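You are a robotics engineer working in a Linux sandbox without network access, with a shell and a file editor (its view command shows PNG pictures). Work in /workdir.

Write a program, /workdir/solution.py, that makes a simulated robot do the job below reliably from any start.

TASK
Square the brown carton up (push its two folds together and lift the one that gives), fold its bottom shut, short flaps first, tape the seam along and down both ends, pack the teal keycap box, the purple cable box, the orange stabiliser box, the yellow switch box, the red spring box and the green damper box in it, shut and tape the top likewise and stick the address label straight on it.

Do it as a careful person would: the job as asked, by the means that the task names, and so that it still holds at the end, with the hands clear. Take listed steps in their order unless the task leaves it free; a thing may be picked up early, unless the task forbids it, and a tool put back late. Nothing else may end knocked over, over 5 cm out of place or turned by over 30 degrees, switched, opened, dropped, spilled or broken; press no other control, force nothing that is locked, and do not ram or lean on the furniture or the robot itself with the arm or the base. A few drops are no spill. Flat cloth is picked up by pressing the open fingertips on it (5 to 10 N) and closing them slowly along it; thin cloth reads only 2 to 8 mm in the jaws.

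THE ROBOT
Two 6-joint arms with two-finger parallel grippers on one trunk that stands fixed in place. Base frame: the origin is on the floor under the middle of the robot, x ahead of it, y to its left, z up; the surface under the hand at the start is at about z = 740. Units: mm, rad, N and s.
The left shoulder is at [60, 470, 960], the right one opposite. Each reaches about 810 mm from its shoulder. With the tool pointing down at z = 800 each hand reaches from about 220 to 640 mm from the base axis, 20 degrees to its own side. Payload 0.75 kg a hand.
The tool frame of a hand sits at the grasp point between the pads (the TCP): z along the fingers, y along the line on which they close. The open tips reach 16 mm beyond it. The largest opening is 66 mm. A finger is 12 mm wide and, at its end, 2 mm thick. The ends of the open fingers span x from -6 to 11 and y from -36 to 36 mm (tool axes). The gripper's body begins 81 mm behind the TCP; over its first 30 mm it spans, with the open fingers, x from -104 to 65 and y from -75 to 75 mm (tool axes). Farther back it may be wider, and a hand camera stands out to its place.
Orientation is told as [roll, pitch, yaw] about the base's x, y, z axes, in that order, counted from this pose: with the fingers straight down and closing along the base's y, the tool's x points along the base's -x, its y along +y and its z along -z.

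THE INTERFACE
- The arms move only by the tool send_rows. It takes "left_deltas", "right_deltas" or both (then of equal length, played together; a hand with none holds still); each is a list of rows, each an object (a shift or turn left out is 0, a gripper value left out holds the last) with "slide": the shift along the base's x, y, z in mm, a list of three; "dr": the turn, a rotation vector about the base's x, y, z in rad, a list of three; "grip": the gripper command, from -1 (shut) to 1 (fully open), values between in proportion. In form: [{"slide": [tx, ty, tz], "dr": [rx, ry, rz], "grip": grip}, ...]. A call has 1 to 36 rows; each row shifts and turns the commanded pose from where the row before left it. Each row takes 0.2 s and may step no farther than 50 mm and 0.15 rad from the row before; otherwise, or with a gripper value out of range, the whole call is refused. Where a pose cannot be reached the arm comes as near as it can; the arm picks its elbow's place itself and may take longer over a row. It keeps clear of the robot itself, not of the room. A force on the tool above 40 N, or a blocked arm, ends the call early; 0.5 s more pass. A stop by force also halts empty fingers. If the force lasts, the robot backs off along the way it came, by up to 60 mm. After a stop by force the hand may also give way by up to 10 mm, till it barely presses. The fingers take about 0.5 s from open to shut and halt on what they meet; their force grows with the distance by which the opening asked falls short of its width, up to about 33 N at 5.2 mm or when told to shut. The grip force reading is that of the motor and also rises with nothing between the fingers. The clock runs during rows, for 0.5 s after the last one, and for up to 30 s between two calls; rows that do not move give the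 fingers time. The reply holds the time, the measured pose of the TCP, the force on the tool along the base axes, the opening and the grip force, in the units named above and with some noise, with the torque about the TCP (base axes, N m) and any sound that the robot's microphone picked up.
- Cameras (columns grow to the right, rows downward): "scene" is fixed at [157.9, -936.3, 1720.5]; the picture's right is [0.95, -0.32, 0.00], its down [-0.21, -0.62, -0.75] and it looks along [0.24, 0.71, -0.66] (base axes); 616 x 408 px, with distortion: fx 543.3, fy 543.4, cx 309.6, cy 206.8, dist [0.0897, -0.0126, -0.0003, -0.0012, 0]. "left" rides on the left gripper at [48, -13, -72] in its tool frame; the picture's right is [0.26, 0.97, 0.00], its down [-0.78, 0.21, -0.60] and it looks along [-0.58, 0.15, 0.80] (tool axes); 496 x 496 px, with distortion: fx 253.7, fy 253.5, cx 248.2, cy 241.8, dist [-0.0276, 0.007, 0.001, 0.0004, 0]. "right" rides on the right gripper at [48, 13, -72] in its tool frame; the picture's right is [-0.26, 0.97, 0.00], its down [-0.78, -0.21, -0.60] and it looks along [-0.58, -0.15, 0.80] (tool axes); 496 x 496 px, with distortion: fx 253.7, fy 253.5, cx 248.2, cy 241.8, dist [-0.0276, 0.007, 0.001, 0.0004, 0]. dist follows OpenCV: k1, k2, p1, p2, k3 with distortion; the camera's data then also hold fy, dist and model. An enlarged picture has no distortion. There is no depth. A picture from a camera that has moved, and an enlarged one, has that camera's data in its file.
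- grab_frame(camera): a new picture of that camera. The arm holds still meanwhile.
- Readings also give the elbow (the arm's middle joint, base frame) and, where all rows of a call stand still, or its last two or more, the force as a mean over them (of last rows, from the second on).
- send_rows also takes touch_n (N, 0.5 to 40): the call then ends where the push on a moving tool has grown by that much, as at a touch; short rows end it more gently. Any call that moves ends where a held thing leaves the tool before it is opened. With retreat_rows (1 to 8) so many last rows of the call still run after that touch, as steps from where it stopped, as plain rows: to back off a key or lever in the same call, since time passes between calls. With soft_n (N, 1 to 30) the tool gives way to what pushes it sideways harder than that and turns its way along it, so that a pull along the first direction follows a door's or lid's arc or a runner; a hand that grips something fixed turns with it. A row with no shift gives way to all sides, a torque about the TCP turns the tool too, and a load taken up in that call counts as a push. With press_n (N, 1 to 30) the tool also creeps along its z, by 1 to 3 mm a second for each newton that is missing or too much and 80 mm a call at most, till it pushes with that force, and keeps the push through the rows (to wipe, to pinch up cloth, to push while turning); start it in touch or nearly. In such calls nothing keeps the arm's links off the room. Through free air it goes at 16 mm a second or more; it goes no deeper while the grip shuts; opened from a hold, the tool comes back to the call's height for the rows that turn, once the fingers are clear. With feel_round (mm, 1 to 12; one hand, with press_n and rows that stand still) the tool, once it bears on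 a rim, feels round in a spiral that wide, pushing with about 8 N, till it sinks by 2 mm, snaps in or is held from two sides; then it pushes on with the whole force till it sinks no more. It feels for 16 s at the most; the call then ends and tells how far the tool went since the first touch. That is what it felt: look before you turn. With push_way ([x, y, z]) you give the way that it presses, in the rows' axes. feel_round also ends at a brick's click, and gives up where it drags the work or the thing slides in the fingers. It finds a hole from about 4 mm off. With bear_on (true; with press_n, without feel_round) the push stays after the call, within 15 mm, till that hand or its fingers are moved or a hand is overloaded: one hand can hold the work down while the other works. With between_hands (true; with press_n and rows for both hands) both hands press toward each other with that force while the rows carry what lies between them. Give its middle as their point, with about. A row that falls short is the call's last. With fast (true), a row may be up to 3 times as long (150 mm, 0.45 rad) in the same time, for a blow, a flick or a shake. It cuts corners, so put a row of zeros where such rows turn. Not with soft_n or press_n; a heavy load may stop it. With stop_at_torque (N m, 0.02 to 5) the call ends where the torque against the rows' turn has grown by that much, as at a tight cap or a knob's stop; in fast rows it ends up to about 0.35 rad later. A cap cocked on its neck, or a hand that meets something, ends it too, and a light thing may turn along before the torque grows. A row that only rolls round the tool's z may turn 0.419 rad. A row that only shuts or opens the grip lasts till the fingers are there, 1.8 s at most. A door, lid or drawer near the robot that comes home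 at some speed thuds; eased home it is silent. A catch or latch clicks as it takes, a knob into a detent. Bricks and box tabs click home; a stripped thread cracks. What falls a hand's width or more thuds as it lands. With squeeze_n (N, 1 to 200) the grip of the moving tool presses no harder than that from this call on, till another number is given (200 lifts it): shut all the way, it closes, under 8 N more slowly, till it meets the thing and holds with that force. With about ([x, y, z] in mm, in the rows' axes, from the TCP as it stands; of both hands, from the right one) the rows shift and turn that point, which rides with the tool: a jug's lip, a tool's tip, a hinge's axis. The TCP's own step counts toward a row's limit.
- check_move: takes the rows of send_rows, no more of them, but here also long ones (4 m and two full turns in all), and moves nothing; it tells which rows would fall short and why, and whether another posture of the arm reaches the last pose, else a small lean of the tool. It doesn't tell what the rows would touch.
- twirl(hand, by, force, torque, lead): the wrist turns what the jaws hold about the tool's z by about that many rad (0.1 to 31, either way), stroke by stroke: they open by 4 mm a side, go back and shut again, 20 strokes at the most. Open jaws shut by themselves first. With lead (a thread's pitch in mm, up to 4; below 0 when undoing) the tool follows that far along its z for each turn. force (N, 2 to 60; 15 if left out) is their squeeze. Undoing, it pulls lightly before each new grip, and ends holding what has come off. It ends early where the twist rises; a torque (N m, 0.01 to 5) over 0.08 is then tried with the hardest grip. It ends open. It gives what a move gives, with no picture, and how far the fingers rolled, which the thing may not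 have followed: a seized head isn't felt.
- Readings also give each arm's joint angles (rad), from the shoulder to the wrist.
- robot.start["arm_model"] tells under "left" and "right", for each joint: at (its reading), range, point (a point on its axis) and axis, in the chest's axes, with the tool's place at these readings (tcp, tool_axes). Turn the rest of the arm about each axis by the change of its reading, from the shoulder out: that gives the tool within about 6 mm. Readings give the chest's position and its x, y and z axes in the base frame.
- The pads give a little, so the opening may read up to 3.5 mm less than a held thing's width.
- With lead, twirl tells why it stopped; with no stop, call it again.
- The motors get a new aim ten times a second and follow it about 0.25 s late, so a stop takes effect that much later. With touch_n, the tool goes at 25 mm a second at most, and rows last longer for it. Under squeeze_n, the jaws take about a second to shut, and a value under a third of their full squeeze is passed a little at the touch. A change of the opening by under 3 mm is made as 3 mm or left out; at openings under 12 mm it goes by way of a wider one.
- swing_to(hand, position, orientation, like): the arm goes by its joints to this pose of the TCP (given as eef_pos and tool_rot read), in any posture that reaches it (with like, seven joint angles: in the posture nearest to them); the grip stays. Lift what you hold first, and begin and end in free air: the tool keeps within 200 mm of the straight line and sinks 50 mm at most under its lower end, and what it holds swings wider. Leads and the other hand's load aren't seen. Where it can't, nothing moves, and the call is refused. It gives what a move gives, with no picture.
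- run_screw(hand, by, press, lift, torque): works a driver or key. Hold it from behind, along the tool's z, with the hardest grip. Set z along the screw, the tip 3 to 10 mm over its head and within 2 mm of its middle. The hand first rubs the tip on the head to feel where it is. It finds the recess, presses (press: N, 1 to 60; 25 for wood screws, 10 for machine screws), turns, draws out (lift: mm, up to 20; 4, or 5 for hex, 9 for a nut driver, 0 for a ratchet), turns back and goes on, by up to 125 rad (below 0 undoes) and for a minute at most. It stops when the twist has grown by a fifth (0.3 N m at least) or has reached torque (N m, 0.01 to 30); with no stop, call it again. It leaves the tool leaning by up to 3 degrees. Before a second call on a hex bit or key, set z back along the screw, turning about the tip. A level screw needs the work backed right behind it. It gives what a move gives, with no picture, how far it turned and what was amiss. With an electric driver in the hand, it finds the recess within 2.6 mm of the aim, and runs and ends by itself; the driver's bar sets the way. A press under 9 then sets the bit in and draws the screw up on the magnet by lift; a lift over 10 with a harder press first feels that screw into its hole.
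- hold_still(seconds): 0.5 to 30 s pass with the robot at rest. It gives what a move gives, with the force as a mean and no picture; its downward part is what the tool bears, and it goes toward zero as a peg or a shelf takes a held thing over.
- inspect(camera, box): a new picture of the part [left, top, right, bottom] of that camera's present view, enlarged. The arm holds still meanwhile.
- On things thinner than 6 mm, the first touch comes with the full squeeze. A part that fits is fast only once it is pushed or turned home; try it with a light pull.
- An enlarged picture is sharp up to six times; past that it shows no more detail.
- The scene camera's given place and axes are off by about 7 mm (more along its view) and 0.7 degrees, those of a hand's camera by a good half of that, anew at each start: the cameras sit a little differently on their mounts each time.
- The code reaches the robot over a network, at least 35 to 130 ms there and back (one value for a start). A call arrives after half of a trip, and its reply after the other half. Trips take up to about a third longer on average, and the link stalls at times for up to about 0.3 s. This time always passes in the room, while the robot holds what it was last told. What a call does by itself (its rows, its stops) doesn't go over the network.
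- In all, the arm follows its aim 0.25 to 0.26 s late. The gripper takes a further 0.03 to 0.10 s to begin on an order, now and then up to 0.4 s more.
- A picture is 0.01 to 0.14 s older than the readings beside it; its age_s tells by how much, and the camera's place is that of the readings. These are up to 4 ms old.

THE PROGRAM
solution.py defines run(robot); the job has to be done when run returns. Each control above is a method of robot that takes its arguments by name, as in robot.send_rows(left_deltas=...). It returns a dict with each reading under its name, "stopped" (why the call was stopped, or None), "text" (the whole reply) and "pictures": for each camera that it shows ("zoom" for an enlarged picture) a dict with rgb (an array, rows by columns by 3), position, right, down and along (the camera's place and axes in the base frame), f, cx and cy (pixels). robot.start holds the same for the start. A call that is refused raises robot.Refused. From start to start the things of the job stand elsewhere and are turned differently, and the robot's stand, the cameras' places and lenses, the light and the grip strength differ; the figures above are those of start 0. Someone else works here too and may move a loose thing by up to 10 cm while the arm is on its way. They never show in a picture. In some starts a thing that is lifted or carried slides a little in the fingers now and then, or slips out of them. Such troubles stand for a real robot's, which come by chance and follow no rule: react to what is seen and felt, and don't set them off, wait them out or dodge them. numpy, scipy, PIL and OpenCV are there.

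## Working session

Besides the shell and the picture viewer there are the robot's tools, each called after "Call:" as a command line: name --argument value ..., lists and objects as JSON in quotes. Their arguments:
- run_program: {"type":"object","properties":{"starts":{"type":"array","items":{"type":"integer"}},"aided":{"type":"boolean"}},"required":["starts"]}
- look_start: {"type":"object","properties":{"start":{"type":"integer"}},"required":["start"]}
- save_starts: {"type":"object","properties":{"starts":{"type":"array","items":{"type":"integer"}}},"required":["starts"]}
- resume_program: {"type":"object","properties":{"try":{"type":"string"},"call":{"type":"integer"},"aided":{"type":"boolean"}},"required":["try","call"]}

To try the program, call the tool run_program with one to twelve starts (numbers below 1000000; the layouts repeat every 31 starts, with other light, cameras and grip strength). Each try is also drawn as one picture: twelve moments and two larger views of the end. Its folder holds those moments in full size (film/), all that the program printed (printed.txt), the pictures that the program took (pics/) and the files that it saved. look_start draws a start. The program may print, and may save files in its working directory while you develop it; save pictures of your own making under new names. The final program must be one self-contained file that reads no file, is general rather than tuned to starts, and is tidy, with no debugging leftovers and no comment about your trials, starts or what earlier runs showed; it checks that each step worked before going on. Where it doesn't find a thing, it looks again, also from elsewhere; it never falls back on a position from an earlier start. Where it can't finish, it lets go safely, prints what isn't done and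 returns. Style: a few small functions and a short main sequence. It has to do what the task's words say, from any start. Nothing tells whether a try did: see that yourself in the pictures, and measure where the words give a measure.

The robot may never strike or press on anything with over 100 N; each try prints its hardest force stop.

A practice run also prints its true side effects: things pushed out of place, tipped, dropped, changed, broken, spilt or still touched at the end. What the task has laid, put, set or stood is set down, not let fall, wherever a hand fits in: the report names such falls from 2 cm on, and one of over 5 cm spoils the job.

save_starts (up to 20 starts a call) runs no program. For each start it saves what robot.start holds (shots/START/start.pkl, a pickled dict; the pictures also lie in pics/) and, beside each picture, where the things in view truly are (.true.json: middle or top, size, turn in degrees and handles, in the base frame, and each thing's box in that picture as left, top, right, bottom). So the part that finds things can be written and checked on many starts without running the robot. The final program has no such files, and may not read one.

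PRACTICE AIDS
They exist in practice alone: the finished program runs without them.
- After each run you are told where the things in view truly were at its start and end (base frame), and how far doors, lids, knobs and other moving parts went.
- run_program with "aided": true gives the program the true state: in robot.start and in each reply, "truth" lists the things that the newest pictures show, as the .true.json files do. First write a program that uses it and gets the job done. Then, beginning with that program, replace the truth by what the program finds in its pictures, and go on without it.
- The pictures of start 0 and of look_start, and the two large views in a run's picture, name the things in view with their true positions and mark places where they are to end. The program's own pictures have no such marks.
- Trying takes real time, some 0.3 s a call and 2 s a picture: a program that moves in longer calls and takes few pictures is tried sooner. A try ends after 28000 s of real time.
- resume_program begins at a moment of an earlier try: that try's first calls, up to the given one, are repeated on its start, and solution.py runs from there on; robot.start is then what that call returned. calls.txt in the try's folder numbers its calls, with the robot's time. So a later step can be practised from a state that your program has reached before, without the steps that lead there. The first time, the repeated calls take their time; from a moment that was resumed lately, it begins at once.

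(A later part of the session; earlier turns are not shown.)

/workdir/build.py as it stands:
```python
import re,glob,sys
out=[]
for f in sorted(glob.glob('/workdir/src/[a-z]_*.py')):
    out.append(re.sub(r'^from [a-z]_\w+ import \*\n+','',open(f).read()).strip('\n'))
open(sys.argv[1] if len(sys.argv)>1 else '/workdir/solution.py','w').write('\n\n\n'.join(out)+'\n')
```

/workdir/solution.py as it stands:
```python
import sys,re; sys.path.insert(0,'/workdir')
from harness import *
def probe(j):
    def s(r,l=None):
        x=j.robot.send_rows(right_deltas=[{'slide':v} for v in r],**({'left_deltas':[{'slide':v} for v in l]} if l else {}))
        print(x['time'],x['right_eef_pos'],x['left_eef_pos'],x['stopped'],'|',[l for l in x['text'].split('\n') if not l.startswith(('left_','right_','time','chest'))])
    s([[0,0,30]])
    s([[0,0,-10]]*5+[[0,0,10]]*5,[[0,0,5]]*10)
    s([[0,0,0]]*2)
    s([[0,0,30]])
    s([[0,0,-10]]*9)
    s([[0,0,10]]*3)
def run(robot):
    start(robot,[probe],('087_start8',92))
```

```bash
cd /workdir; wc -l src/*.py harness.py build.py; cat src/a_core.py
```

```text
  388 src/a_core.py
  283 src/b_see.py
  102 src/c_things.py
  172 src/d_ways.py
  535 src/e_job.py
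  176 harness.py
    5 build.py
 1661 total
import re
from contextlib import suppress
from itertools import chain, combinations, product
from typing import NamedTuple

import cv2
import numpy as np
from scipy.spatial.transform import Rotation

TABLE = 740.0
UP = np.array([0.0, 0.0, 1.0])
TIP = np.array([2.5, 0.0, 16.0])          # middle of the shut fingertips, tool axes
LIMITS = np.array([[-3.05, 3.05], [-1.81, 1.22], [0.04, 3.10], [-3.05, 3.05], [-1.83, 2.19], [-3.05, 3.05]])
LEEWAY = np.array([0, 0, 0, 0, 0, 0.17])          # a hand that falls this short in its roll still does its work
STIFFNESS = np.array([157.0, 280, 400, 76, 170, 40]) * 1000          # N mm a radian
LIMP = np.array([0, 3.0, 1.85, 8.3, 4.6, 0]) / 1e6                   # radians of sag for each N mm of the arm's weight
UPPER_ARM, FOREARM, HAND = np.array([59.55, 0.0, 300.0]), 300.0, 199.8
SHELF = ((255, 785), (130, 850))          # how far ahead and how high the robot's own frame reaches
HULL = np.array([[2, y, z] for y in (-38, 0, 38) for z in (16, -35)] + [[x, y, -95] for x in (-30, 30) for y in (-80, 80)]
                + [[x, y, z] for x in (-104, 0, 65) for y in (-35, 35) for z in (-81, -140)], float)     # outline of a hand


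class Failed(Exception):
    """A step that did not work."""


# ---------------------------------------------------------------- geometry

def vec(*values):
    return np.array(values, float)


def unit(v):
    return np.asarray(v, float) / np.linalg.norm(v)


def turn(v):
    return cv2.Rodrigues(np.asarray(v, float).reshape(3, 1))[0]


def turn_of(R):
    return Rotation.from_matrix(R).as_rotvec()


def about(axis, degrees):
    return turn(unit(axis) * np.radians(degrees))


def rot_y(a):
    c, s = np.cos(a), np.sin(a)
    return np.array([[c, 0, s], [0, 1, 0], [-s, 0, c]])


def rot_z(a):
    c, s = np.cos(a), np.sin(a)
    return np.array([[c, -s, 0], [s, c, 0], [0, 0, 1]])


def frame(R=np.eye(3), p=(0, 0, 0)):
    T = np.eye(4)
    T[:3, :3], T[:3, 3] = R, p
    return T


def inverse(T):
    return frame(T[:3, :3].T, -T[:3, :3].T @ T[:3, 3])


def apply(T, points):
    return np.asarray(points, float) @ T[:3, :3].T + T[:3, 3]


def shifted(T, v):
    return frame(T[:3, :3], T[:3, 3] + v)


def backed(T, distance):
    """The pose of a tool drawn back along its fingers."""
    return shifted(T, -distance * T[:3, 2])


def nudge(v):
    """The frame that six numbers stand for: a turn and a shift."""
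    return frame(turn(v[:3]), v[3:6])


def level(x, y, z, yaw):
    return frame(rot_z(np.radians(yaw)), [x, y, z])


def heading(v):
    return np.degrees(np.arctan2(v[1], v[0]))


def blend(A, B, t):
    return frame(turn(t * turn_of(B[:3, :3] @ A[:3, :3].T)) @ A[:3, :3], A[:3, 3] + t * (B[:3, 3] - A[:3, 3]))


def pointing(azimuth, dip, roll=0.0):
    """Tool axes: fingers toward azimuth, dip degrees below level; at roll 0 they close level, camera underneath."""
    return rot_z(np.radians(azimuth)) @ rot_y(np.radians(90 + dip)) @ rot_z(np.radians(roll))


def tip_at(point, R, offset=TIP):
    return frame(R, np.asarray(point, float) - R @ offset)


def resample(knots, shares):
    """States at these shares of the way along a list of states."""
    return np.array([np.interp(shares, np.linspace(0, 1, len(knots)), column) for column in np.array(knots).T]).T


def camera_frame(picture):
    R = np.array([picture["right"], picture["down"], picture["along"]]).T
    return frame(Rotation.from_matrix(R).as_matrix(), picture["position"])


# ---------------------------------------------------------------- the arms

class Arm:
    """One arm: its kinematics, how they err, and where it was last told to be."""

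    def __init__(self, side, reading):
        self.side, self.sign = side, -1 if side == "left" else 1
        self.shoulder = vec(60, -470 * self.sign, 960)
        self.offsets, self.base, self.mount = np.zeros(6), np.eye(4), np.eye(4)          # errors of the joints, the foot and the camera
        self.lag, self.white = np.zeros(6), None
        self.carry()
        self.read(reading)
        self.eye = inverse(self.told) @ camera_frame(reading["pictures"][side])
        self.anchor()

    def carry(self, name=None, hold=np.eye(4), points=np.zeros((0, 3)), weight=0.0, centre=TIP, point=TIP):
        """Note what the hand holds and the tool's pose on it; on the thing: its outline, its centre and where it pushes."""
        self.holds, self.hold, self.weight = name, hold, weight
        self.load, self.centre, self.point = (apply(inverse(hold), p) for p in (points, centre, point))

    def read(self, reading):
        self.q = np.array(reading[self.side + "_joint angles"])[[0, 1, 3, 4, 5, 6]]
        R = Rotation.from_euler("xyz", reading[self.side + "_tool_rot"]).as_matrix() @ np.diag([-1.0, 1, -1])
        self.told = frame(R, reading[self.side + "_eef_pos"])
        self.force = np.array(reading[self.side + "_contact_force"])
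        self.gap = reading[self.side + "_finger_gap"]

    def anchor(self):
        """Take the present place as the one that was asked for; only right while nothing is pressed on."""
        self.goal, self.push, self.rise = self.q.copy(), np.zeros(3), 0
        self.sent = self.q + self.give(self.q, self.push)[0]
        self.aim = self.forward(self.sent + self.lag)

    def chain(self, q):
        """The joints' axes, a point on each, and the tool's pose."""
        waist = rot_z(self.sign * q[0])
        upper = waist @ rot_y(q[1])
        fore = upper @ rot_y(q[2]) @ rot_z(self.sign * q[3])
        hand = fore @ rot_y(q[4]) @ rot_z(self.sign * q[5])
        elbow = self.shoulder + upper @ UPPER_ARM
        wrist = elbow + FOREARM * fore[:, 2]
        axes = np.array([self.sign * UP, waist[:, 1], waist[:, 1], self.sign * fore[:, 2], fore[:, 1], self.sign * hand[:, 2]])
        return axes, np.array([self.shoulder, self.shoulder, elbow, wrist, wrist, wrist]), frame(hand, wrist + HAND * hand[:, 2])

    def forward(self, q):
        return self.chain(q)[2]

    def torques(self, q, push):
        """What the joints must give to bear the arm itself, and to bear its load and push with this force."""
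        axes, pivots, T = self.chain(q)
        places = np.array([pivots[2], pivots[3], T[:3, 3], apply(T, self.centre), apply(T, self.point)])
        forces = np.r_[np.outer([8.2, 9.5, 4.4, self.weight], UP), [push]]
        each = np.einsum("jk,ijk->ij", axes, np.cross(places[:, None] - pivots, forces[:, None]))
        each[0, 2:] = 0
        return each[:3].sum(axis=0), each[3:].sum(axis=0)

    def solutions(self, T):
        """Joint angles for a pose, with the wrist bent either way."""
        d = T[:3, 3] - HAND * T[:3, 2] - self.shoulder
        upper, crank = np.linalg.norm(UPPER_ARM), np.arctan2(UPPER_ARM[0], UPPER_ARM[2])
        c = (d @ d - upper ** 2 - FOREARM ** 2) / (2 * upper * FOREARM)
        if abs(c) > 0.995:
            return []
        bend, waist = np.arccos(c), np.arctan2(d[1], d[0])
        lean = np.arctan2(np.hypot(d[0], d[1]), d[2]) - np.arctan2(FOREARM * np.sin(bend), upper + FOREARM * c)
        M = (rot_z(waist) @ rot_y(lean + bend)).T @ T[:3, :3]
        return [vec(self.sign * waist, lean - crank, bend + crank, self.sign * np.arctan2(f * M[1, 2], f * M[0, 2]),
                    f * np.arccos(np.clip(M[2, 2], -1, 1)), self.sign * np.arctan2(f * M[2, 1], -f * M[2, 0]))
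                for f in (1, -1)]

    def true(self, q=None):
        return self.base @ self.forward((self.q if q is None else q) + self.offsets)

    def postures(self, T, near=None):
        """Readings at which the tool truly is at T: all there are, or only the one that follows on near."""
        found = [q - self.offsets for q in self.solutions(inverse(self.base) @ T)]
        if near is not None and found:
            for q in found:
                q[[3, 5]] += 2 * np.pi * np.round((near - q)[[3, 5]] / (2 * np.pi))
            found = [min(found, key=lambda q: np.abs(q - near).sum())]
        return [q for q in found if (q > LIMITS[:, 0] - LEEWAY).all() and (q < LIMITS[:, 1] + LEEWAY).all()]

    def stretch(self, T):
        """How far the wrist is from the shoulder in this pose."""
        return np.linalg.norm(backed(T, HAND)[:3, 3] - self.shoulder)

    def eased(self, T):
        """The pose, leaning a little toward the shoulder if the arm would else be too short for it."""
        pivot, wrist = apply(T, self.point), backed(T, HAND)[:3, 3]
        axis = np.cross(wrist - pivot, unit(self.shoulder - wrist))
        lean = np.clip((self.stretch(T) - 593) / np.linalg.norm(axis), 0, 0.3)
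        return frame(turn(lean * unit(axis)), pivot) @ shifted(T, -pivot)

    def outline(self, q):
        """Points on the hand, on what it holds and round the forearm."""
        _, pivots, T = self.chain(q + self.offsets)
        forearm = np.linspace(pivots[3], pivots[2], 4)[:, None] + 35 * np.r_[np.eye(3), -np.eye(3)]
        return apply(self.base, np.r_[apply(T, np.r_[HULL, self.load]), forearm.reshape(-1, 3)])

    def give(self, q, push):
        """How far the soft joints yield to weight and push, and how far each trails its command by friction."""
        own, other = self.torques(q, push)
        return LIMP * own + other / STIFFNESS, vec(2.6, 8.5 + 0.0015 * abs(own[1] + other[1]), 5.5, 3, 5, 1.6) / 1000

    def row(self, state):
        """The row that brings the joints to state[:6] and the push to state[6:], with their trailing made up for."""
        self.goal, self.push = state[:6], state[6:]
        extra, limit = self.give(self.goal, self.push)
        q = self.goal + extra
        self.lag = np.clip(self.lag + 10 * (q - self.sent), -limit, limit)
        aim, last = shifted(self.forward(np.clip(q + self.lag, *LIMITS.T)), self.rise * UP), self.aim
        slide, dr = aim[:3, 3] - last[:3, 3], turn_of(aim[:3, :3] @ last[:3, :3].T)
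        slide, dr = slide * min(1, 49 / max(np.linalg.norm(slide), 1e-9)), dr * min(1, 0.148 / max(np.linalg.norm(dr), 1e-9))
        self.sent, self.aim = q, frame(turn(dr) @ last[:3, :3], last[:3, 3] + slide)
        return {"slide": slide.tolist(), "dr": dr.tolist()}

    def line(self, poses, step=20.0, start=None):
        """States along straight lines through the poses, one for each row. A pose may come as (pose, push)."""
        state = np.r_[self.goal, self.push] if start is None else start
        q, pushed, path = state[:6], state[6:], []
        last = self.true(q)
        for pose in poses:
            T, push = (pose[0], np.asarray(pose[1], float)) if isinstance(pose, tuple) else (pose, np.zeros(3))
            n = int(max(np.linalg.norm(T[:3, 3] - last[:3, 3]) / step, np.linalg.norm(push - pushed) / step,
                        np.linalg.norm(turn_of(T[:3, :3] @ last[:3, :3].T)) / min(0.11, step / 150))) + 1
            for t in np.arange(1, n + 1) / n:
                found = self.postures(self.eased(blend(last, T, t)), q)
                if not found:
                    raise Failed(f"the {self.side} arm cannot reach {np.round(T[:3, 3])}")
                q = found[0]
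                path.append(np.r_[q, pushed + t * (push - pushed)])
            last, pushed = T, push
        return path

    def best(self, *ways):
        """Of several ways through poses, the one that suits the arm best: its number and the posture to begin it in."""
        options = []
        ways = [[pose[0] if isinstance(pose, tuple) else pose for pose in poses] for poses in ways]
        for number, poses in enumerate(ways):
            for q in self.postures(self.eased(poses[0])):
                try:
                    path = np.array([q] + [state[:6] for state in self.line(poses, 25, np.r_[q, 0, 0, 0])])
                except Failed:
                    continue
                slack = np.minimum(path - LIMITS[:, 0], LIMITS[:, 1] - path).min()
                cost = 6 * np.abs(np.diff(path, axis=0)).max() + 8 * max(0, 0.25 - slack) + 0.1 * np.abs(q - self.goal).sum()
                options.append((cost + 0.3 * number / len(ways), number, q))
        if not options:
            raise Failed(f"the {self.side} arm cannot reach {np.round(ways[0][-1][:3, 3])}")
        return min(options, key=lambda option: option[0])[1:]

    def sweep(self, *postures):
        """States on the way through postures, each joint turning evenly."""
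        path = []
        for a, b in zip((self.goal,) + postures, postures):
            poses = [self.forward(q) for q in np.linspace(a, b, 9)]
            pace = max(max(np.linalg.norm(A[:3, 3] - B[:3, 3]) / 36, np.linalg.norm(turn_of(A[:3, :3] @ B[:3, :3].T)) / 0.12)
                       for A, B in zip(poses, poses[1:]))
            n = int(max(8 * pace, np.abs(b - a).max() / 0.14)) + 1
            path += [np.r_[q, 0, 0, 0] for q in np.linspace(a, b, n + 1)[1:]]
        return path


class Rig:
    """The robot with its two arms."""

    def __init__(self, robot):
        self.robot = robot
        self.left, self.right = Arm("left", robot.start), Arm("right", robot.start)
        self.arms = (self.left, self.right)
        self.reply, self.obstacles, self.sounds = robot.start, {}, ""

    def send(self, rows, **options):
        self.reply = self.robot.send_rows(**{arm.side + "_deltas": r for arm, r in rows.items()}, **options)
        for arm in self.arms:
            arm.read(self.reply)
        self.sounds += " ".join(line for line in self.reply["text"].splitlines() if line.startswith("heard"))
        if self.reply["stopped"]:
            for arm in rows:
                arm.anchor()
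                arm.aim = arm.told
            raise Failed(self.reply["stopped"].split(";")[0])

    def play(self, paths, grips=None, free=False):
        """Play joint paths together, the shorter one slowed down. An arm that falls short goes on a little higher."""
        n = max(map(len, paths.values()))
        times = np.r_[np.arange(1, n), n - 0.4, n - 0.1, n] / n          # easing off keeps the soft joints from overshooting
        paths = {arm: resample([np.r_[arm.goal, arm.push], *path], times) for arm, path in paths.items()}
        done = 0
        while done < len(times):
            before = {arm: (arm.sent, arm.lag, arm.aim) for arm in paths}
            rows = {arm: [arm.row(state) for state in path[done:done + 36]] for arm, path in paths.items()}
            for arm, grip in (grips or {}).items():
                rows[arm][0]["grip"] = grip
            self.send(rows)
            short = re.search(r"(left|right) hand out of reach.*?row (\d+)", self.reply["text"])
            for arm in paths if short else ():
                arm.sent, arm.lag, arm.aim = before[arm]
                for state in paths[arm][done:done + int(short[2]) - (arm.side == short[1])]:
                    arm.row(state)
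                arm.rise += 5 * (arm.side == short[1])
                if arm.rise > 30:
                    raise Failed(f"the {arm.side} arm falls short")
            done += int(short[2]) - 1 if short else 36
        if free:
            for arm in paths:
                arm.anchor()

    def together(self, ways, step=15.0, free=False):
        """Move the arms through their poses in step with each other."""
        paths = {arm: [np.r_[arm.goal, arm.push]] for arm in ways}
        for poses in zip(*ways.values()):
            parts = {arm: [paths[arm][-1]] + arm.line([pose], step, paths[arm][-1]) for arm, pose in zip(ways, poses)}
            shares = np.linspace(0, 1, max(map(len, parts.values())))[1:]
            for arm, part in parts.items():
                paths[arm].extend(resample(part, shares))
        self.play({arm: path[1:] for arm, path in paths.items()}, free=free)

    def go(self, arm, *poses, step=15.0, free=False):
        self.together({arm: poses}, step, free)

    def clearance(self, arm, q):
        """How far the arm in this posture keeps from the table, the things on it, the trunk and the other arm."""
        points, other = arm.outline(q), self.arms[arm is self.left]
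        gaps = [points[:, 2].min() - TABLE, *[np.maximum(points[:, 0] - x, points[:, 2] - z).min() for x, z in SHELF],
                np.linalg.norm(points[:, None] - other.outline(other.goal), axis=2).min() - 45]
        return min(gaps + [(np.abs(apply(inverse(T), points)) - half).max(axis=1).min() for T, half in self.things()])

    def things(self, but=None):
        """The blocks that everything on the table takes up."""
        return [bulk for name, blocks in self.obstacles.items() if name != but for bulk in blocks]

    def way(self, arm, q):
        """A path to the posture q that keeps clear of everything, if need be by way of raised postures."""
        a = arm.goal

        def raised(p, share, waist=None):
            return np.r_[p[0] if waist is None else waist, p[1:3] + share * (vec(-0.45, 1.85) - p[1:3]), p[3:]]

        detours = [()] + [vias for share in (0.25, 0.5, 1.0) for vias in (
            (raised((a + q) / 2, share),), (raised(q, share),), (raised(a, share),), (raised(a, share), raised(q, share)))]
        detours.append((raised(a, 1), raised(a, 1, 0.2), raised(q, 1, 0.2), raised(q, 1)))
        ends, best = [self.clearance(arm, p) for p in (a, q)], (-np.inf, None)
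        for vias in detours:
            path = arm.sweep(*vias, q)
            spare = min(self.clearance(arm, state[:6]) - min(35, ends[0] - 4 + 4 * i, ends[1] - 4 + 4 * (len(path) - i - 1))
                        for i, state in enumerate(path))
            best = max(best, (spare, path), key=lambda option: option[0])
            if spare >= 0:
                break
        if best[0] < -25:
            raise Failed(f"the {arm.side} arm finds no clear way")
        return best[1]

    def travel(self, arm, *ways, grip=None):
        """Go through free air to the beginning of the best of these ways, and tell which that is."""
        number, q = arm.best(*ways)
        for _ in range(3):
            self.play({arm: self.way(arm, q)}, None if grip is None else {arm: grip}, free=True)
            if np.abs(arm.q - q).max() < 0.35:
                return number
        raise Failed(f"the {arm.side} arm did not get to its place")

    def settle(self, arm, T):
        """Take up what is left of the way to T, in free air."""
        arm.anchor()
        self.go(arm, T, free=True)

    def grip(self, arm, value, squeeze=200):
        self.send({arm: [{"grip": value}]}, squeeze_n=squeeze)
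        return arm.gap
```

```bash
cd /workdir; cat src/b_see.py; cat build.py
```

```text
from a_core import *


# ---------------------------------------------------------------- pictures

class View:
    """A picture of a hand's camera, the place of that camera and the colours as they would be in white light."""

    def __init__(self, picture, arm):
        self.rgb, self.arm, self.q, self.told = picture["rgb"].astype(np.float32), arm, arm.q, camera_frame(picture)
        self.focal, self.middle = vec(picture["f"], picture.get("fy", picture["f"])), vec(picture["cx"], picture["cy"])
        self.dist = np.array(picture.get("dist", np.zeros(5)), float)
        light = self.rgb[::4, ::4].reshape(-1, 3) + 1
        light = light[light.min(axis=1) >= np.percentile(light.min(axis=1), 75)]
        self.white = np.median(light, axis=0)
        self.balance()
        self.place()

    def balance(self):
        white = self.white if self.arm.white is None else self.arm.white
        self.hsv = cv2.cvtColor((self.rgb * (white[1] / self.white[1] / white)).astype(np.float32), cv2.COLOR_RGB2HSV)
        self.dark = (self.hsv[..., 2] < 0.12) | ((self.hsv[..., 2] < 0.36) & (self.hsv[..., 1] < 0.3))

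    def place(self):
        """Correct the camera's told place by what is known of the arm's errors."""
        self.pose = self.arm.true(self.q) @ inverse(self.arm.forward(self.q)) @ self.told @ self.arm.mount
        return self.pose

    def project(self, points):
        x = apply(inverse(self.pose), points)
        u = x[..., :2] / np.maximum(x[..., 2:], 1)
        k1, k2, p1, p2, _ = self.dist
        a, b, r2 = *np.clip(np.moveaxis(u, -1, 0), -2, 2), np.minimum((u ** 2).sum(axis=-1), 3)
        bent = np.stack([2 * p1 * a * b + p2 * (r2 + 2 * a * a), p1 * (r2 + 2 * b * b) + 2 * p2 * a * b], axis=-1)
        return (u * (1 + k1 * r2 + k2 * r2 ** 2)[..., None] + bent) * self.focal + self.middle

    def rays(self, pixels):
        """Unit directions in the camera's own axes."""
        u = cv2.undistortPoints(((np.asarray(pixels, float) - self.middle) / self.focal).reshape(-1, 1, 2), np.eye(3), self.dist)
        rays = np.c_[u.reshape(-1, 2), np.ones(len(u))]
        return rays / np.linalg.norm(rays, axis=1, keepdims=True)

    def mask(self, colour):
        hue, width, low, high, least = COLOURS[colour]
        h, s, v = np.moveaxis(self.hsv, -1, 0)
        return ((np.abs((h - hue + 180) % 360 - 180) <= width) & (s >= low) & (s <= high) & (v > least)).astype(np.float32)


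COLOURS = {"teal": (176, 28, 0.26, 1, 0.13), "purple": (270, 30, 0.3, 1, 0.13), "orange": (22, 6, 0.62, 1, 0.2),          # hue, its width,
           "yellow": (48, 9, 0.6, 1, 0.2), "red": (3, 11, 0.5, 1, 0.15), "green": (111, 28, 0.35, 1, 0.13),          # saturation from and to,
           "card": (31, 7, 0.33, 0.8, 0.12), "blue": (213, 16, 0.35, 1, 0.13), "white": (0, 180, 0, 0.22, 0.5),          # least brightness
           "cool": (205, 150, 0, 1, 0)}


def sample(image, pixels):
    """Values of an image at these pixels; not a number outside it."""
    flat = np.clip(pixels, -9, 9999).reshape(-1, 2).astype(np.float32)
    padded = np.resize(flat, (len(flat) // 1024 + 1, 1024, 2))
    values = cv2.remap(image.astype(np.float32, copy=False), padded, None, cv2.INTER_LINEAR, borderValue=(np.nan,) * 3)
    return values.reshape(-1, *image.shape[2:])[:len(flat)].reshape(pixels.shape[:-1] + image.shape[2:])


def solve(residuals, x, scale, prior, origin=0):
    """One robust Gauss-Newton step. prior tells how far each number is expected to lie from origin."""
    r = residuals(x)
    weight = 1 / (1 + (r / scale) ** 2) / scale
    J = np.array([(residuals(x + step) - r) * 100 * weight for step in np.diag(prior) / 100]).T
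    return x - prior * np.linalg.solve(J.T @ J + np.eye(len(x)), J.T @ (r * weight) + (x - origin) / prior)


def matches(views):
    """Features that two views share: the numbers of the views and the two rays."""
    found, rows, sift = [], [], cv2.SIFT_create(1200, contrastThreshold=0.02, enable_precise_upscale=True)
    for view in views:
        grey = cv2.cvtColor(np.sqrt(view.rgb * 255), cv2.COLOR_RGB2GRAY).astype(np.uint8)
        points, marks = sift.detectAndCompute(grey, 1 - cv2.dilate(view.dark.astype(np.uint8) & (cv2.blur(grey, (9, 9)) < 110), np.ones((7, 7))))
        found.append(None if len(points) < 9 else (view.rays([p.pt for p in points]), np.sqrt(marks / marks.sum(axis=1, keepdims=True))))
    for i, j in combinations([k for k, f in enumerate(found) if f], 2):
        unlike = 1 - found[i][1] @ found[j][1].T
        best, (first, second) = unlike.argmin(axis=1), np.partition(unlike, 1, axis=1)[:, :2].T
        good = (first < 0.6 * second) & (unlike.argmin(axis=0)[best] == np.arange(len(best)))
        rows.append(np.c_[np.tile([i, j], (good.sum(), 1)), found[i][0][good], found[j][0][best[good]]])
    rows = np.concatenate(rows)
    return rows[:, 0].astype(int), rows[:, 1].astype(int), rows[:, 2:5], rows[:, 5:]


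def calibrate(arms, views):
    """Find the errors of both arms and their cameras that make rays to shared features meet. Tells how many then do."""
    i, j, first, second = matches(views)

    def misses(x):
        for arm, part in zip(arms, x.reshape(2, 3, 6)):
            arm.offsets, arm.mount = part[0], nudge(part[1])
            arm.base = frame(p=arm.shoulder) @ nudge(part[2]) @ frame(p=-arm.shoulder)
        poses = np.array([view.place() for view in views])
        a, b = np.einsum("nij,nj->ni", poses[i, :3, :3], first), np.einsum("nij,nj->ni", poses[j, :3, :3], second)
        across_a, across_b = (np.cross(poses[j, :3, 3] - poses[i, :3, 3], ray) for ray in (a, b))
        return views[0].focal[0] * (across_a * b).sum(axis=1) / np.sqrt((across_a ** 2 + across_b ** 2).sum(axis=1) + 1)

    prior = np.tile([0.01, 0.01, 0.015, 0.04, 0.04, 0.04, 0.005, 0.005, 0.005, 3, 3, 8, 0.002, 0.002, 0.001, 5, 5, 3], 2)
    x = np.zeros(36)
    for scale in (40, 20, 10, 5, 3, 2, 1.2, 0.8, 0.8, 0.8):
        x = solve(misses, x, scale, prior)
    return (np.abs(misses(x)) < 0.7).sum()


# ---------------------------------------------------------------- shapes: lists of blocks, each a frame and its half sizes

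EDGES = np.array([np.roll([0, a, b], k) for k in range(3) for a in (-1, 1) for b in (-1, 1)], float)          # their middles


def block(T, low, high):
    return T @ frame(p=(vec(*low) + high) / 2), np.abs(vec(*high) - low) / 2


def disc(T, radius, low, high):
    a, b = radius * np.cos(np.pi / 20), radius * np.sin(np.pi / 20)
    return [block(T @ level(0, 0, 0, yaw), (-a, -b, low), (a, b, high)) for yaw in range(0, 180, 18)]


def placed(T, blocks):
    return [(T @ F, half) for F, half in blocks]


def corners(blocks):
    return np.concatenate([apply(T, half * list(product((-1, 1), repeat=3))) for T, half in blocks])


def stacked(blocks):
    return np.array([T for T, _ in blocks]), np.array([half for _, half in blocks])


def local(blocks, points):
    """The points in the axes of each block."""
    frames, _ = stacked(blocks)
    return (points - frames[:, None, :3, 3]) @ frames[:, :3, :3]


def on_blocks(blocks, which, where):
    frames, halves = stacked(blocks)
    return np.einsum("nij,nj->ni", frames[which, :3, :3], halves[which] * where) + frames[which, :3, 3]


def distance(blocks, points):
    """How far each point lies outside the shape."""
    beyond = np.abs(local(blocks, points)) - stacked(blocks)[1][:, None]
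    return (np.linalg.norm(np.maximum(beyond, 0), axis=2) + np.minimum(beyond.max(axis=2), 0)).min(axis=0)


def meets(blocks, eye, points):
    """How far along the rays from eye through the points they first meet the shape, in lengths of that way."""
    origin, halves = local(blocks, eye[None]), stacked(blocks)[1][:, None]
    way = local(blocks, points) - origin + 1e-9
    enter, leave = ((-halves * np.sign(way) - origin) / way).max(axis=2), ((halves * np.sign(way) - origin) / way).min(axis=2)
    return np.where((enter < leave) & (leave > 0), enter, np.inf).min(axis=0)


def outline(blocks, view):
    """Points on the shape's outline in a view: their blocks, their places on these, and the way outward for one pixel."""
    eye, rows = view.pose[:3, 3], []
    for number, (T, half) in enumerate(blocks):
        facing = (EDGES * apply(inverse(T), eye) > half).sum(axis=1)
        for middle in EDGES[facing == 1]:
            along = (middle == 0) * 1.0
            n = min(40, int(half @ along * view.focal[0] / np.linalg.norm(apply(T, middle * half) - eye) / 2.5))
            rows += [np.r_[number, middle + t * along, T[:3, :3] @ along, T[:3, :3] @ middle] for t in (2 * np.arange(n) + 1) / max(n, 1) - 1]
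    rows = np.reshape(rows, (-1, 10))
    which, where = rows[:, 0].astype(int), rows[:, 1:4]
    points = on_blocks(blocks, which, where)
    depth, out = (points - eye) @ view.pose[:3, 2], np.cross(points - eye, rows[:, 4:7])
    out *= (np.sign((out * rows[:, 7:]).sum(axis=1)) / np.linalg.norm(out, axis=1) * depth / view.focal[0])[:, None]
    keep = (depth > 40) & np.isinf(meets(blocks, eye, points + 1.2 * out)) & np.isinf(meets(blocks, eye, points + 4 * out))
    keep &= np.isfinite(sample(view.dark, view.project(points)))
    return which[keep], where[keep], out[keep]


def borders(view, mask, points, out, reach, on_dark):
    """Where the border of a colour lies near these points: pixels, outward normals, which were found and which are in plain view."""
    pixels = view.project(points)
    normals = view.project(points + out) - pixels
    normals /= np.linalg.norm(normals, axis=1, keepdims=True) + 1e-9
    steps = np.arange(-reach - 2.5, reach + 2.6, 0.5)
    lines = pixels[:, None] + steps[:, None] * normals[:, None]
    rgb, inside, dark = sample(view.rgb, lines), sample(mask, lines), sample(view.dark, lines) * (not on_dark)
    contrast = np.linalg.norm(rgb[:, 6:-4] - rgb[:, 4:-6], axis=2)
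    score = np.nan_to_num(np.sqrt(contrast) * (contrast > 7) * inside[:, :-10] * (1 - 0.8 * inside[:, 10:]) * (1 - dark[:, 10:]))
    best, rows = np.clip((score / (1 + (steps[5:-5] / reach) ** 2)).argmax(axis=1), 1, score.shape[1] - 2), np.arange(len(score))
    before, peak, after = (contrast[rows, best + k] for k in (-1, 0, 1))
    shift = steps[5 + best] + np.clip(np.nan_to_num((before - after) / np.minimum(before - 2 * peak + after, -1e-6)), -2, 2) / 4
    return pixels + shift[:, None] * normals, normals, score[rows, best] > 1, dark[:, len(steps) // 2 + np.array([-5, 5])].max(axis=1) < 0.5


def fit(shape, colour, views, x, prior, reaches=(10, 6, 3, 2)):
    """Fit the outline of shape(x) to a colour in the views. Gives x, the share of the outline that agrees, and its length."""
    masks = [cv2.morphologyEx(view.mask(colour), cv2.MORPH_CLOSE, np.ones((3, 3))) for view in views]
    origin = x = np.asarray(x, float)
    for reach in reaches:
        blocks, seen, plain = shape(x), [], 0
        for view, mask in zip(views, masks):
            which, where, out = outline(blocks, view)
            if len(which):
                pixels, normals, found, clear = borders(view, mask, on_blocks(blocks, which, where), out, reach, colour in ("white", "cool"))
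                seen.append((view, which[found], where[found], pixels[found], normals[found]))
                plain += (clear | found).sum()

        def misses(x):
            blocks = shape(x)
            return np.concatenate([[]] + [((view.project(on_blocks(blocks, which, where)) - pixels) * normals).sum(axis=1)
                                          for view, which, where, pixels, normals in seen])

        for _ in range(3):
            x = solve(misses, x, max(1.2, reach / 2), np.asarray(prior, float), origin)
    agree = (np.abs(misses(x)) < 1.3).sum()
    return x, agree / max(plain, 1), agree


def seek(blocks, colour, views, reach, turning):
    """The level shift and turn, of up to reach mm and turning degrees, that best lays the shape's outline on a colour."""
    middle, step = stacked(blocks)[0][:, :3, 3].mean(axis=0), max(reach / 10, 4)
    shifts = np.array([[x, y, 0] for x in np.arange(-reach, reach + 1, step) for y in np.arange(-reach, reach + 1, step)])
    yaws = np.linspace(-turning, turning, 2 * int(turning / 7) + 1)
    score = np.zeros((len(yaws), len(shifts)))
    for view in views:
        which, where, out = (a[::3] for a in outline(blocks, view))
        if len(which):
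            mask = cv2.GaussianBlur(view.mask(colour) + 0.4 * view.dark, (0, 0), 2)
            for side in (-1, 1):
                points = on_blocks(blocks, which, where) - middle + side * step * out / np.linalg.norm(out, axis=1, keepdims=True)
                for k, yaw in enumerate(yaws):
                    values = sample(mask, view.project(apply(level(*middle, yaw), points) + shifts[:, None]))
                    score[k] -= side * np.nan_to_num(values, nan=0.4).sum(axis=1)
    k, n = np.unravel_index(score.argmax(), score.shape)
    return level(*(middle + shifts[n]), yaws[k]) @ frame(p=-middle)


# ---------------------------------------------------------------- the table from above

CELL = 4.0
PLAN = np.stack(np.meshgrid(np.arange(160, 861, CELL), np.arange(-760, 761, CELL), indexing="ij"), axis=-1)


def cells(z):
    return np.dstack([PLAN, np.full(PLAN.shape[:2], z)])


def around(point, radius):
    return np.linalg.norm(PLAN - point[:2], axis=2) < radius


def plan(views, colour, z):
    """For each cell of the plan, the share of the views that show this colour there at height z. Dark may be a finger."""
    shown, seen = np.zeros(PLAN.shape[:2]), np.full(PLAN.shape[:2], 0.3)
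    for view in views:
        pixels, way = view.project(cells(z)), view.pose[:3, 3] - cells(z)
        weight = np.nan_to_num(1 - 0.8 * sample(view.dark, pixels)) * np.maximum(way[..., 2] / np.linalg.norm(way, axis=2), 0) ** 2
        shown, seen = shown + weight * np.nan_to_num(sample(view.mask(colour), pixels)), seen + weight
    return (shown / seen).astype(np.float32)


def footprint(blocks, yaw):
    """A patch of cells round a shape that is turned by yaw: how far each lies outside it, seen from above."""
    n = int(max(np.linalg.norm(T[:2, 3]) + np.hypot(*half[:2]) for T, half in blocks) / CELL) + 6
    patch = np.stack(np.meshgrid(*[np.arange(-n, n + 1) * CELL] * 2, 0, indexing="ij"), axis=-1).reshape(-1, 3)
    return distance([(T, half + 999 * UP) for T, half in placed(level(0, 0, 0, yaw), blocks)], patch).reshape(2 * n + 1, -1)


def best_place(image, blocks, allowed, yaws):
    """Where on a plan a shape is filled best and its surroundings least: x, y and yaw."""
    found = []
    for yaw in yaws:
        beyond = footprint(blocks, yaw)
        inner, ring = beyond < 0, (beyond > 3) & (beyond < 16)
        score = cv2.filter2D(image, -1, inner / inner.sum() - 1.5 * ring / ring.sum(), borderType=cv2.BORDER_CONSTANT) + 3 * allowed
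        found.append((score.max(), *PLAN.reshape(-1, 2)[score.argmax()], yaw))
    return max(found)[1:]


def table_top(views):
    """The cells of the plan that the white table covers."""
    white = ((plan(views, "white", TABLE) > 0.45) & (PLAN[..., 0] < 660)).astype(np.uint8)
    _, labels, sizes, _ = cv2.connectedComponentsWithStats(cv2.morphologyEx(white, cv2.MORPH_OPEN, np.ones((3, 3))))
    pieces = np.isin(labels, 1 + np.flatnonzero(sizes[1:, 4] > 600))
    return cv2.fillConvexPoly(np.zeros_like(white), cv2.convexHull(cv2.findNonZero(pieces.astype(np.uint8))), 1) > 0
import re,glob,sys
out=[]
for f in sorted(glob.glob('/workdir/src/[a-z]_*.py')):
    out.append(re.sub(r'^from [a-z]_\w+ import \*\n+','',open(f).read()).strip('\n'))
open(sys.argv[1] if len(sys.argv)>1 else '/workdir/solution.py','w').write('\n\n\n'.join(out)+'\n')
```

```bash
cd /workdir; cat src/c_things.py
```

```text
from b_see import *


# ---------------------------------------------------------------- the things of the job

HERE = np.eye(4)
BOXES = ("teal", "purple", "orange", "yellow", "red", "green")
ROLL, ROLLER = frame(p=(36.5, 8.5, 0)), frame(p=(141.5, -50.5, 0))          # on the tape gun, which points along x from its handle
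HANDLE = [block(HERE, (-153, -28, -11), (-21.5, -6, 11)), block(HERE, (-153, -23, -16), (-21.5, -11, 16))]
THINGS = {name: (name, [(HERE, vec(45 if n < 3 else 27.5, 22.5, 18))], 18, 24) for n, name in enumerate(BOXES)}          # colour, shape,
THINGS["gun"] = ("blue", HANDLE + disc(ROLL, 37, 27, 29), 29, 48)                                # height of its middle and of its colour
THINGS["label"] = ("white", [(HERE, vec(57, 38, 0.2))], 75, 75)
THINGS["flat carton"] = ("card", [(HERE, vec(195, 126, 4))], 8, 10)
BULK = {"gun": [block(HERE, (-153, -30, -29), (-21, -4, 17)), block(HERE, (-21, -63, -29), (154, 63, 32))],
        "label": [block(HERE, (-57, -60, -75), (84, 60, 1))]}
LOADS = {"gun": (4.4, (20, 0, 0), ROLLER[:3, 3]), **dict.fromkeys(BOXES, (1.0, (0, 0, 0), (0, 0, 0)))}          # weight, its centre, where it pushes
RIGHT, FAR, LEFT, NEAR = range(4)          # the carton's walls
LONG, SHORT = [RIGHT, LEFT], [FAR, NEAR]


def bulk(name):
    """The blocks that a thing takes up."""
    return BULK.get(name, THINGS[name][1])


def locate(name, views, allowed, base=TABLE, last=None):
    """The pose of a thing that lies level within the allowed cells or near its last pose, or None if the views do not show it."""
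    colour, blocks, middle, top = THINGS[name]
    x, y, yaw = best_place(plan(views, colour, base + top), blocks, allowed, range(0, 360, 6))
    guesses = [(x, y, yaw + more) for more in ((0, 60, 120) if name in BOXES else (0,))]
    if last is not None:
        guesses.append((*last[:2, 3], heading(last[:3, 0])))
    fits = [fit(lambda p: placed(level(*p), blocks), colour, views, [x, y, base + middle, yaw], [10, 10, 3, 12], (14, 8, 4, 2))
            for x, y, yaw in guesses]
    p, share, length = max(fits, key=lambda found: found[1] * found[2])
    if name != "gun":
        ahead = 0 if last is None else guesses[-1][2]
        p[3] = (p[3] - ahead + 90) % 180 - 90 + ahead
    return level(*p) if share > 0.42 and length > 25 else None


class Carton(NamedTuple):
    """A state of the carton. Its x runs along the seam, its y across, its z to the end that is worked on."""
    place: np.ndarray          # x, y, z and yaw
    tilt: float = 90.0
    skew: float = 2.2          # the angle between two walls
    flaps: np.ndarray = np.zeros(4)
    under: float = 0.0         # the angle of the flaps at the other end

    def pose(self):
        return level(*self.place) @ frame(about([1, 0, 0], self.tilt))

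    def moved(self, T, **changes):
        return self._replace(place=vec(*T[:3, 3], heading(T[:3, 0])), **changes)

    def folded(self, sides, angle):
        return self._replace(flaps=np.where(np.isin(range(4), sides), angle, self.flaps))

    def stands_at(self, T, mm, degrees):
        return np.linalg.norm(self.place[:2] - T[:2, 3]) < mm and abs(heading(T[:3, :3].T @ self.pose()[:3, 0])) < degrees

    def blocks(self):
        blocks = []
        for side in range(4):
            W, (width, height) = wall(self.pose(), side, self.skew), ((115, 48), (80, 44))[side % 2]
            blocks += [block(W, (-width, -3, -height), (width, 0, height)),
                       block(flap(W, side, self.flaps[side]), (2 - width, -3, 0), (width - 2, 0, 80)),
                       block(flap(W @ frame(rot_y(np.pi)), side, self.under), (2 - width, -3, 0), (width - 2, 0, 80))]
        return blocks

    def bulk(self):
        points = apply(inverse(self.pose()), corners(self.blocks()))
        return block(self.pose(), points.min(axis=0), points.max(axis=0))

    def match(self, views):
        """Fit it to the views. Gives the share of its outline that agrees, and the fitted carton."""
        def state(x):
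            return self._replace(place=x[:4], skew=x[4], flaps=x[5:])

        skew = 0.01 if self.skew < 5 else 15 if self.tilt else 1.5 if self.under else 3.5
        flaps = np.where((self.flaps > 88) | (self.tilt > 0), 0.01, [12, 2, 12, 2])
        x, share, length = fit(lambda x: state(x).blocks(), "card", views, np.r_[self.place, self.skew, self.flaps],
                               np.r_[20, 20, 1.5, 10, skew, flaps], (20, 12, 7, 4, 2))
        return share * (length > 40), state(x)


def wall(B, side, skew=90.0):
    """The middle of the inner face of a wall: x along it, y inward, z toward its flap."""
    across = 160 * rot_z(np.radians(skew))[:, 0]
    corners = [vec(-115, -80, 0), vec(115, -80, 0), vec(115, -80, 0) + across, vec(-115, -80, 0) + across]
    a, b = corners[side], corners[(side + 1) % 4]
    return B @ level(*(a + b) / 2, heading(b - a))


def flap(W, side, angle):
    """The hinge of a wall's flap that is folded inward by angle: z runs out along the flap."""
    return W @ frame(about([1, 0, 0], -angle), (0, 0, (48, 44)[side % 2]))


def bent_label(T, droop):
    """The label as it hangs from the fingers that hold its near end."""
    return [block(T, (-57, -38, -0.2), (-19, 38, 0.2)), block(T @ frame(rot_y(np.radians(droop)), (-19, 0, 0)), (0, -38, -0.2), (76, 38, 0.2))]
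```

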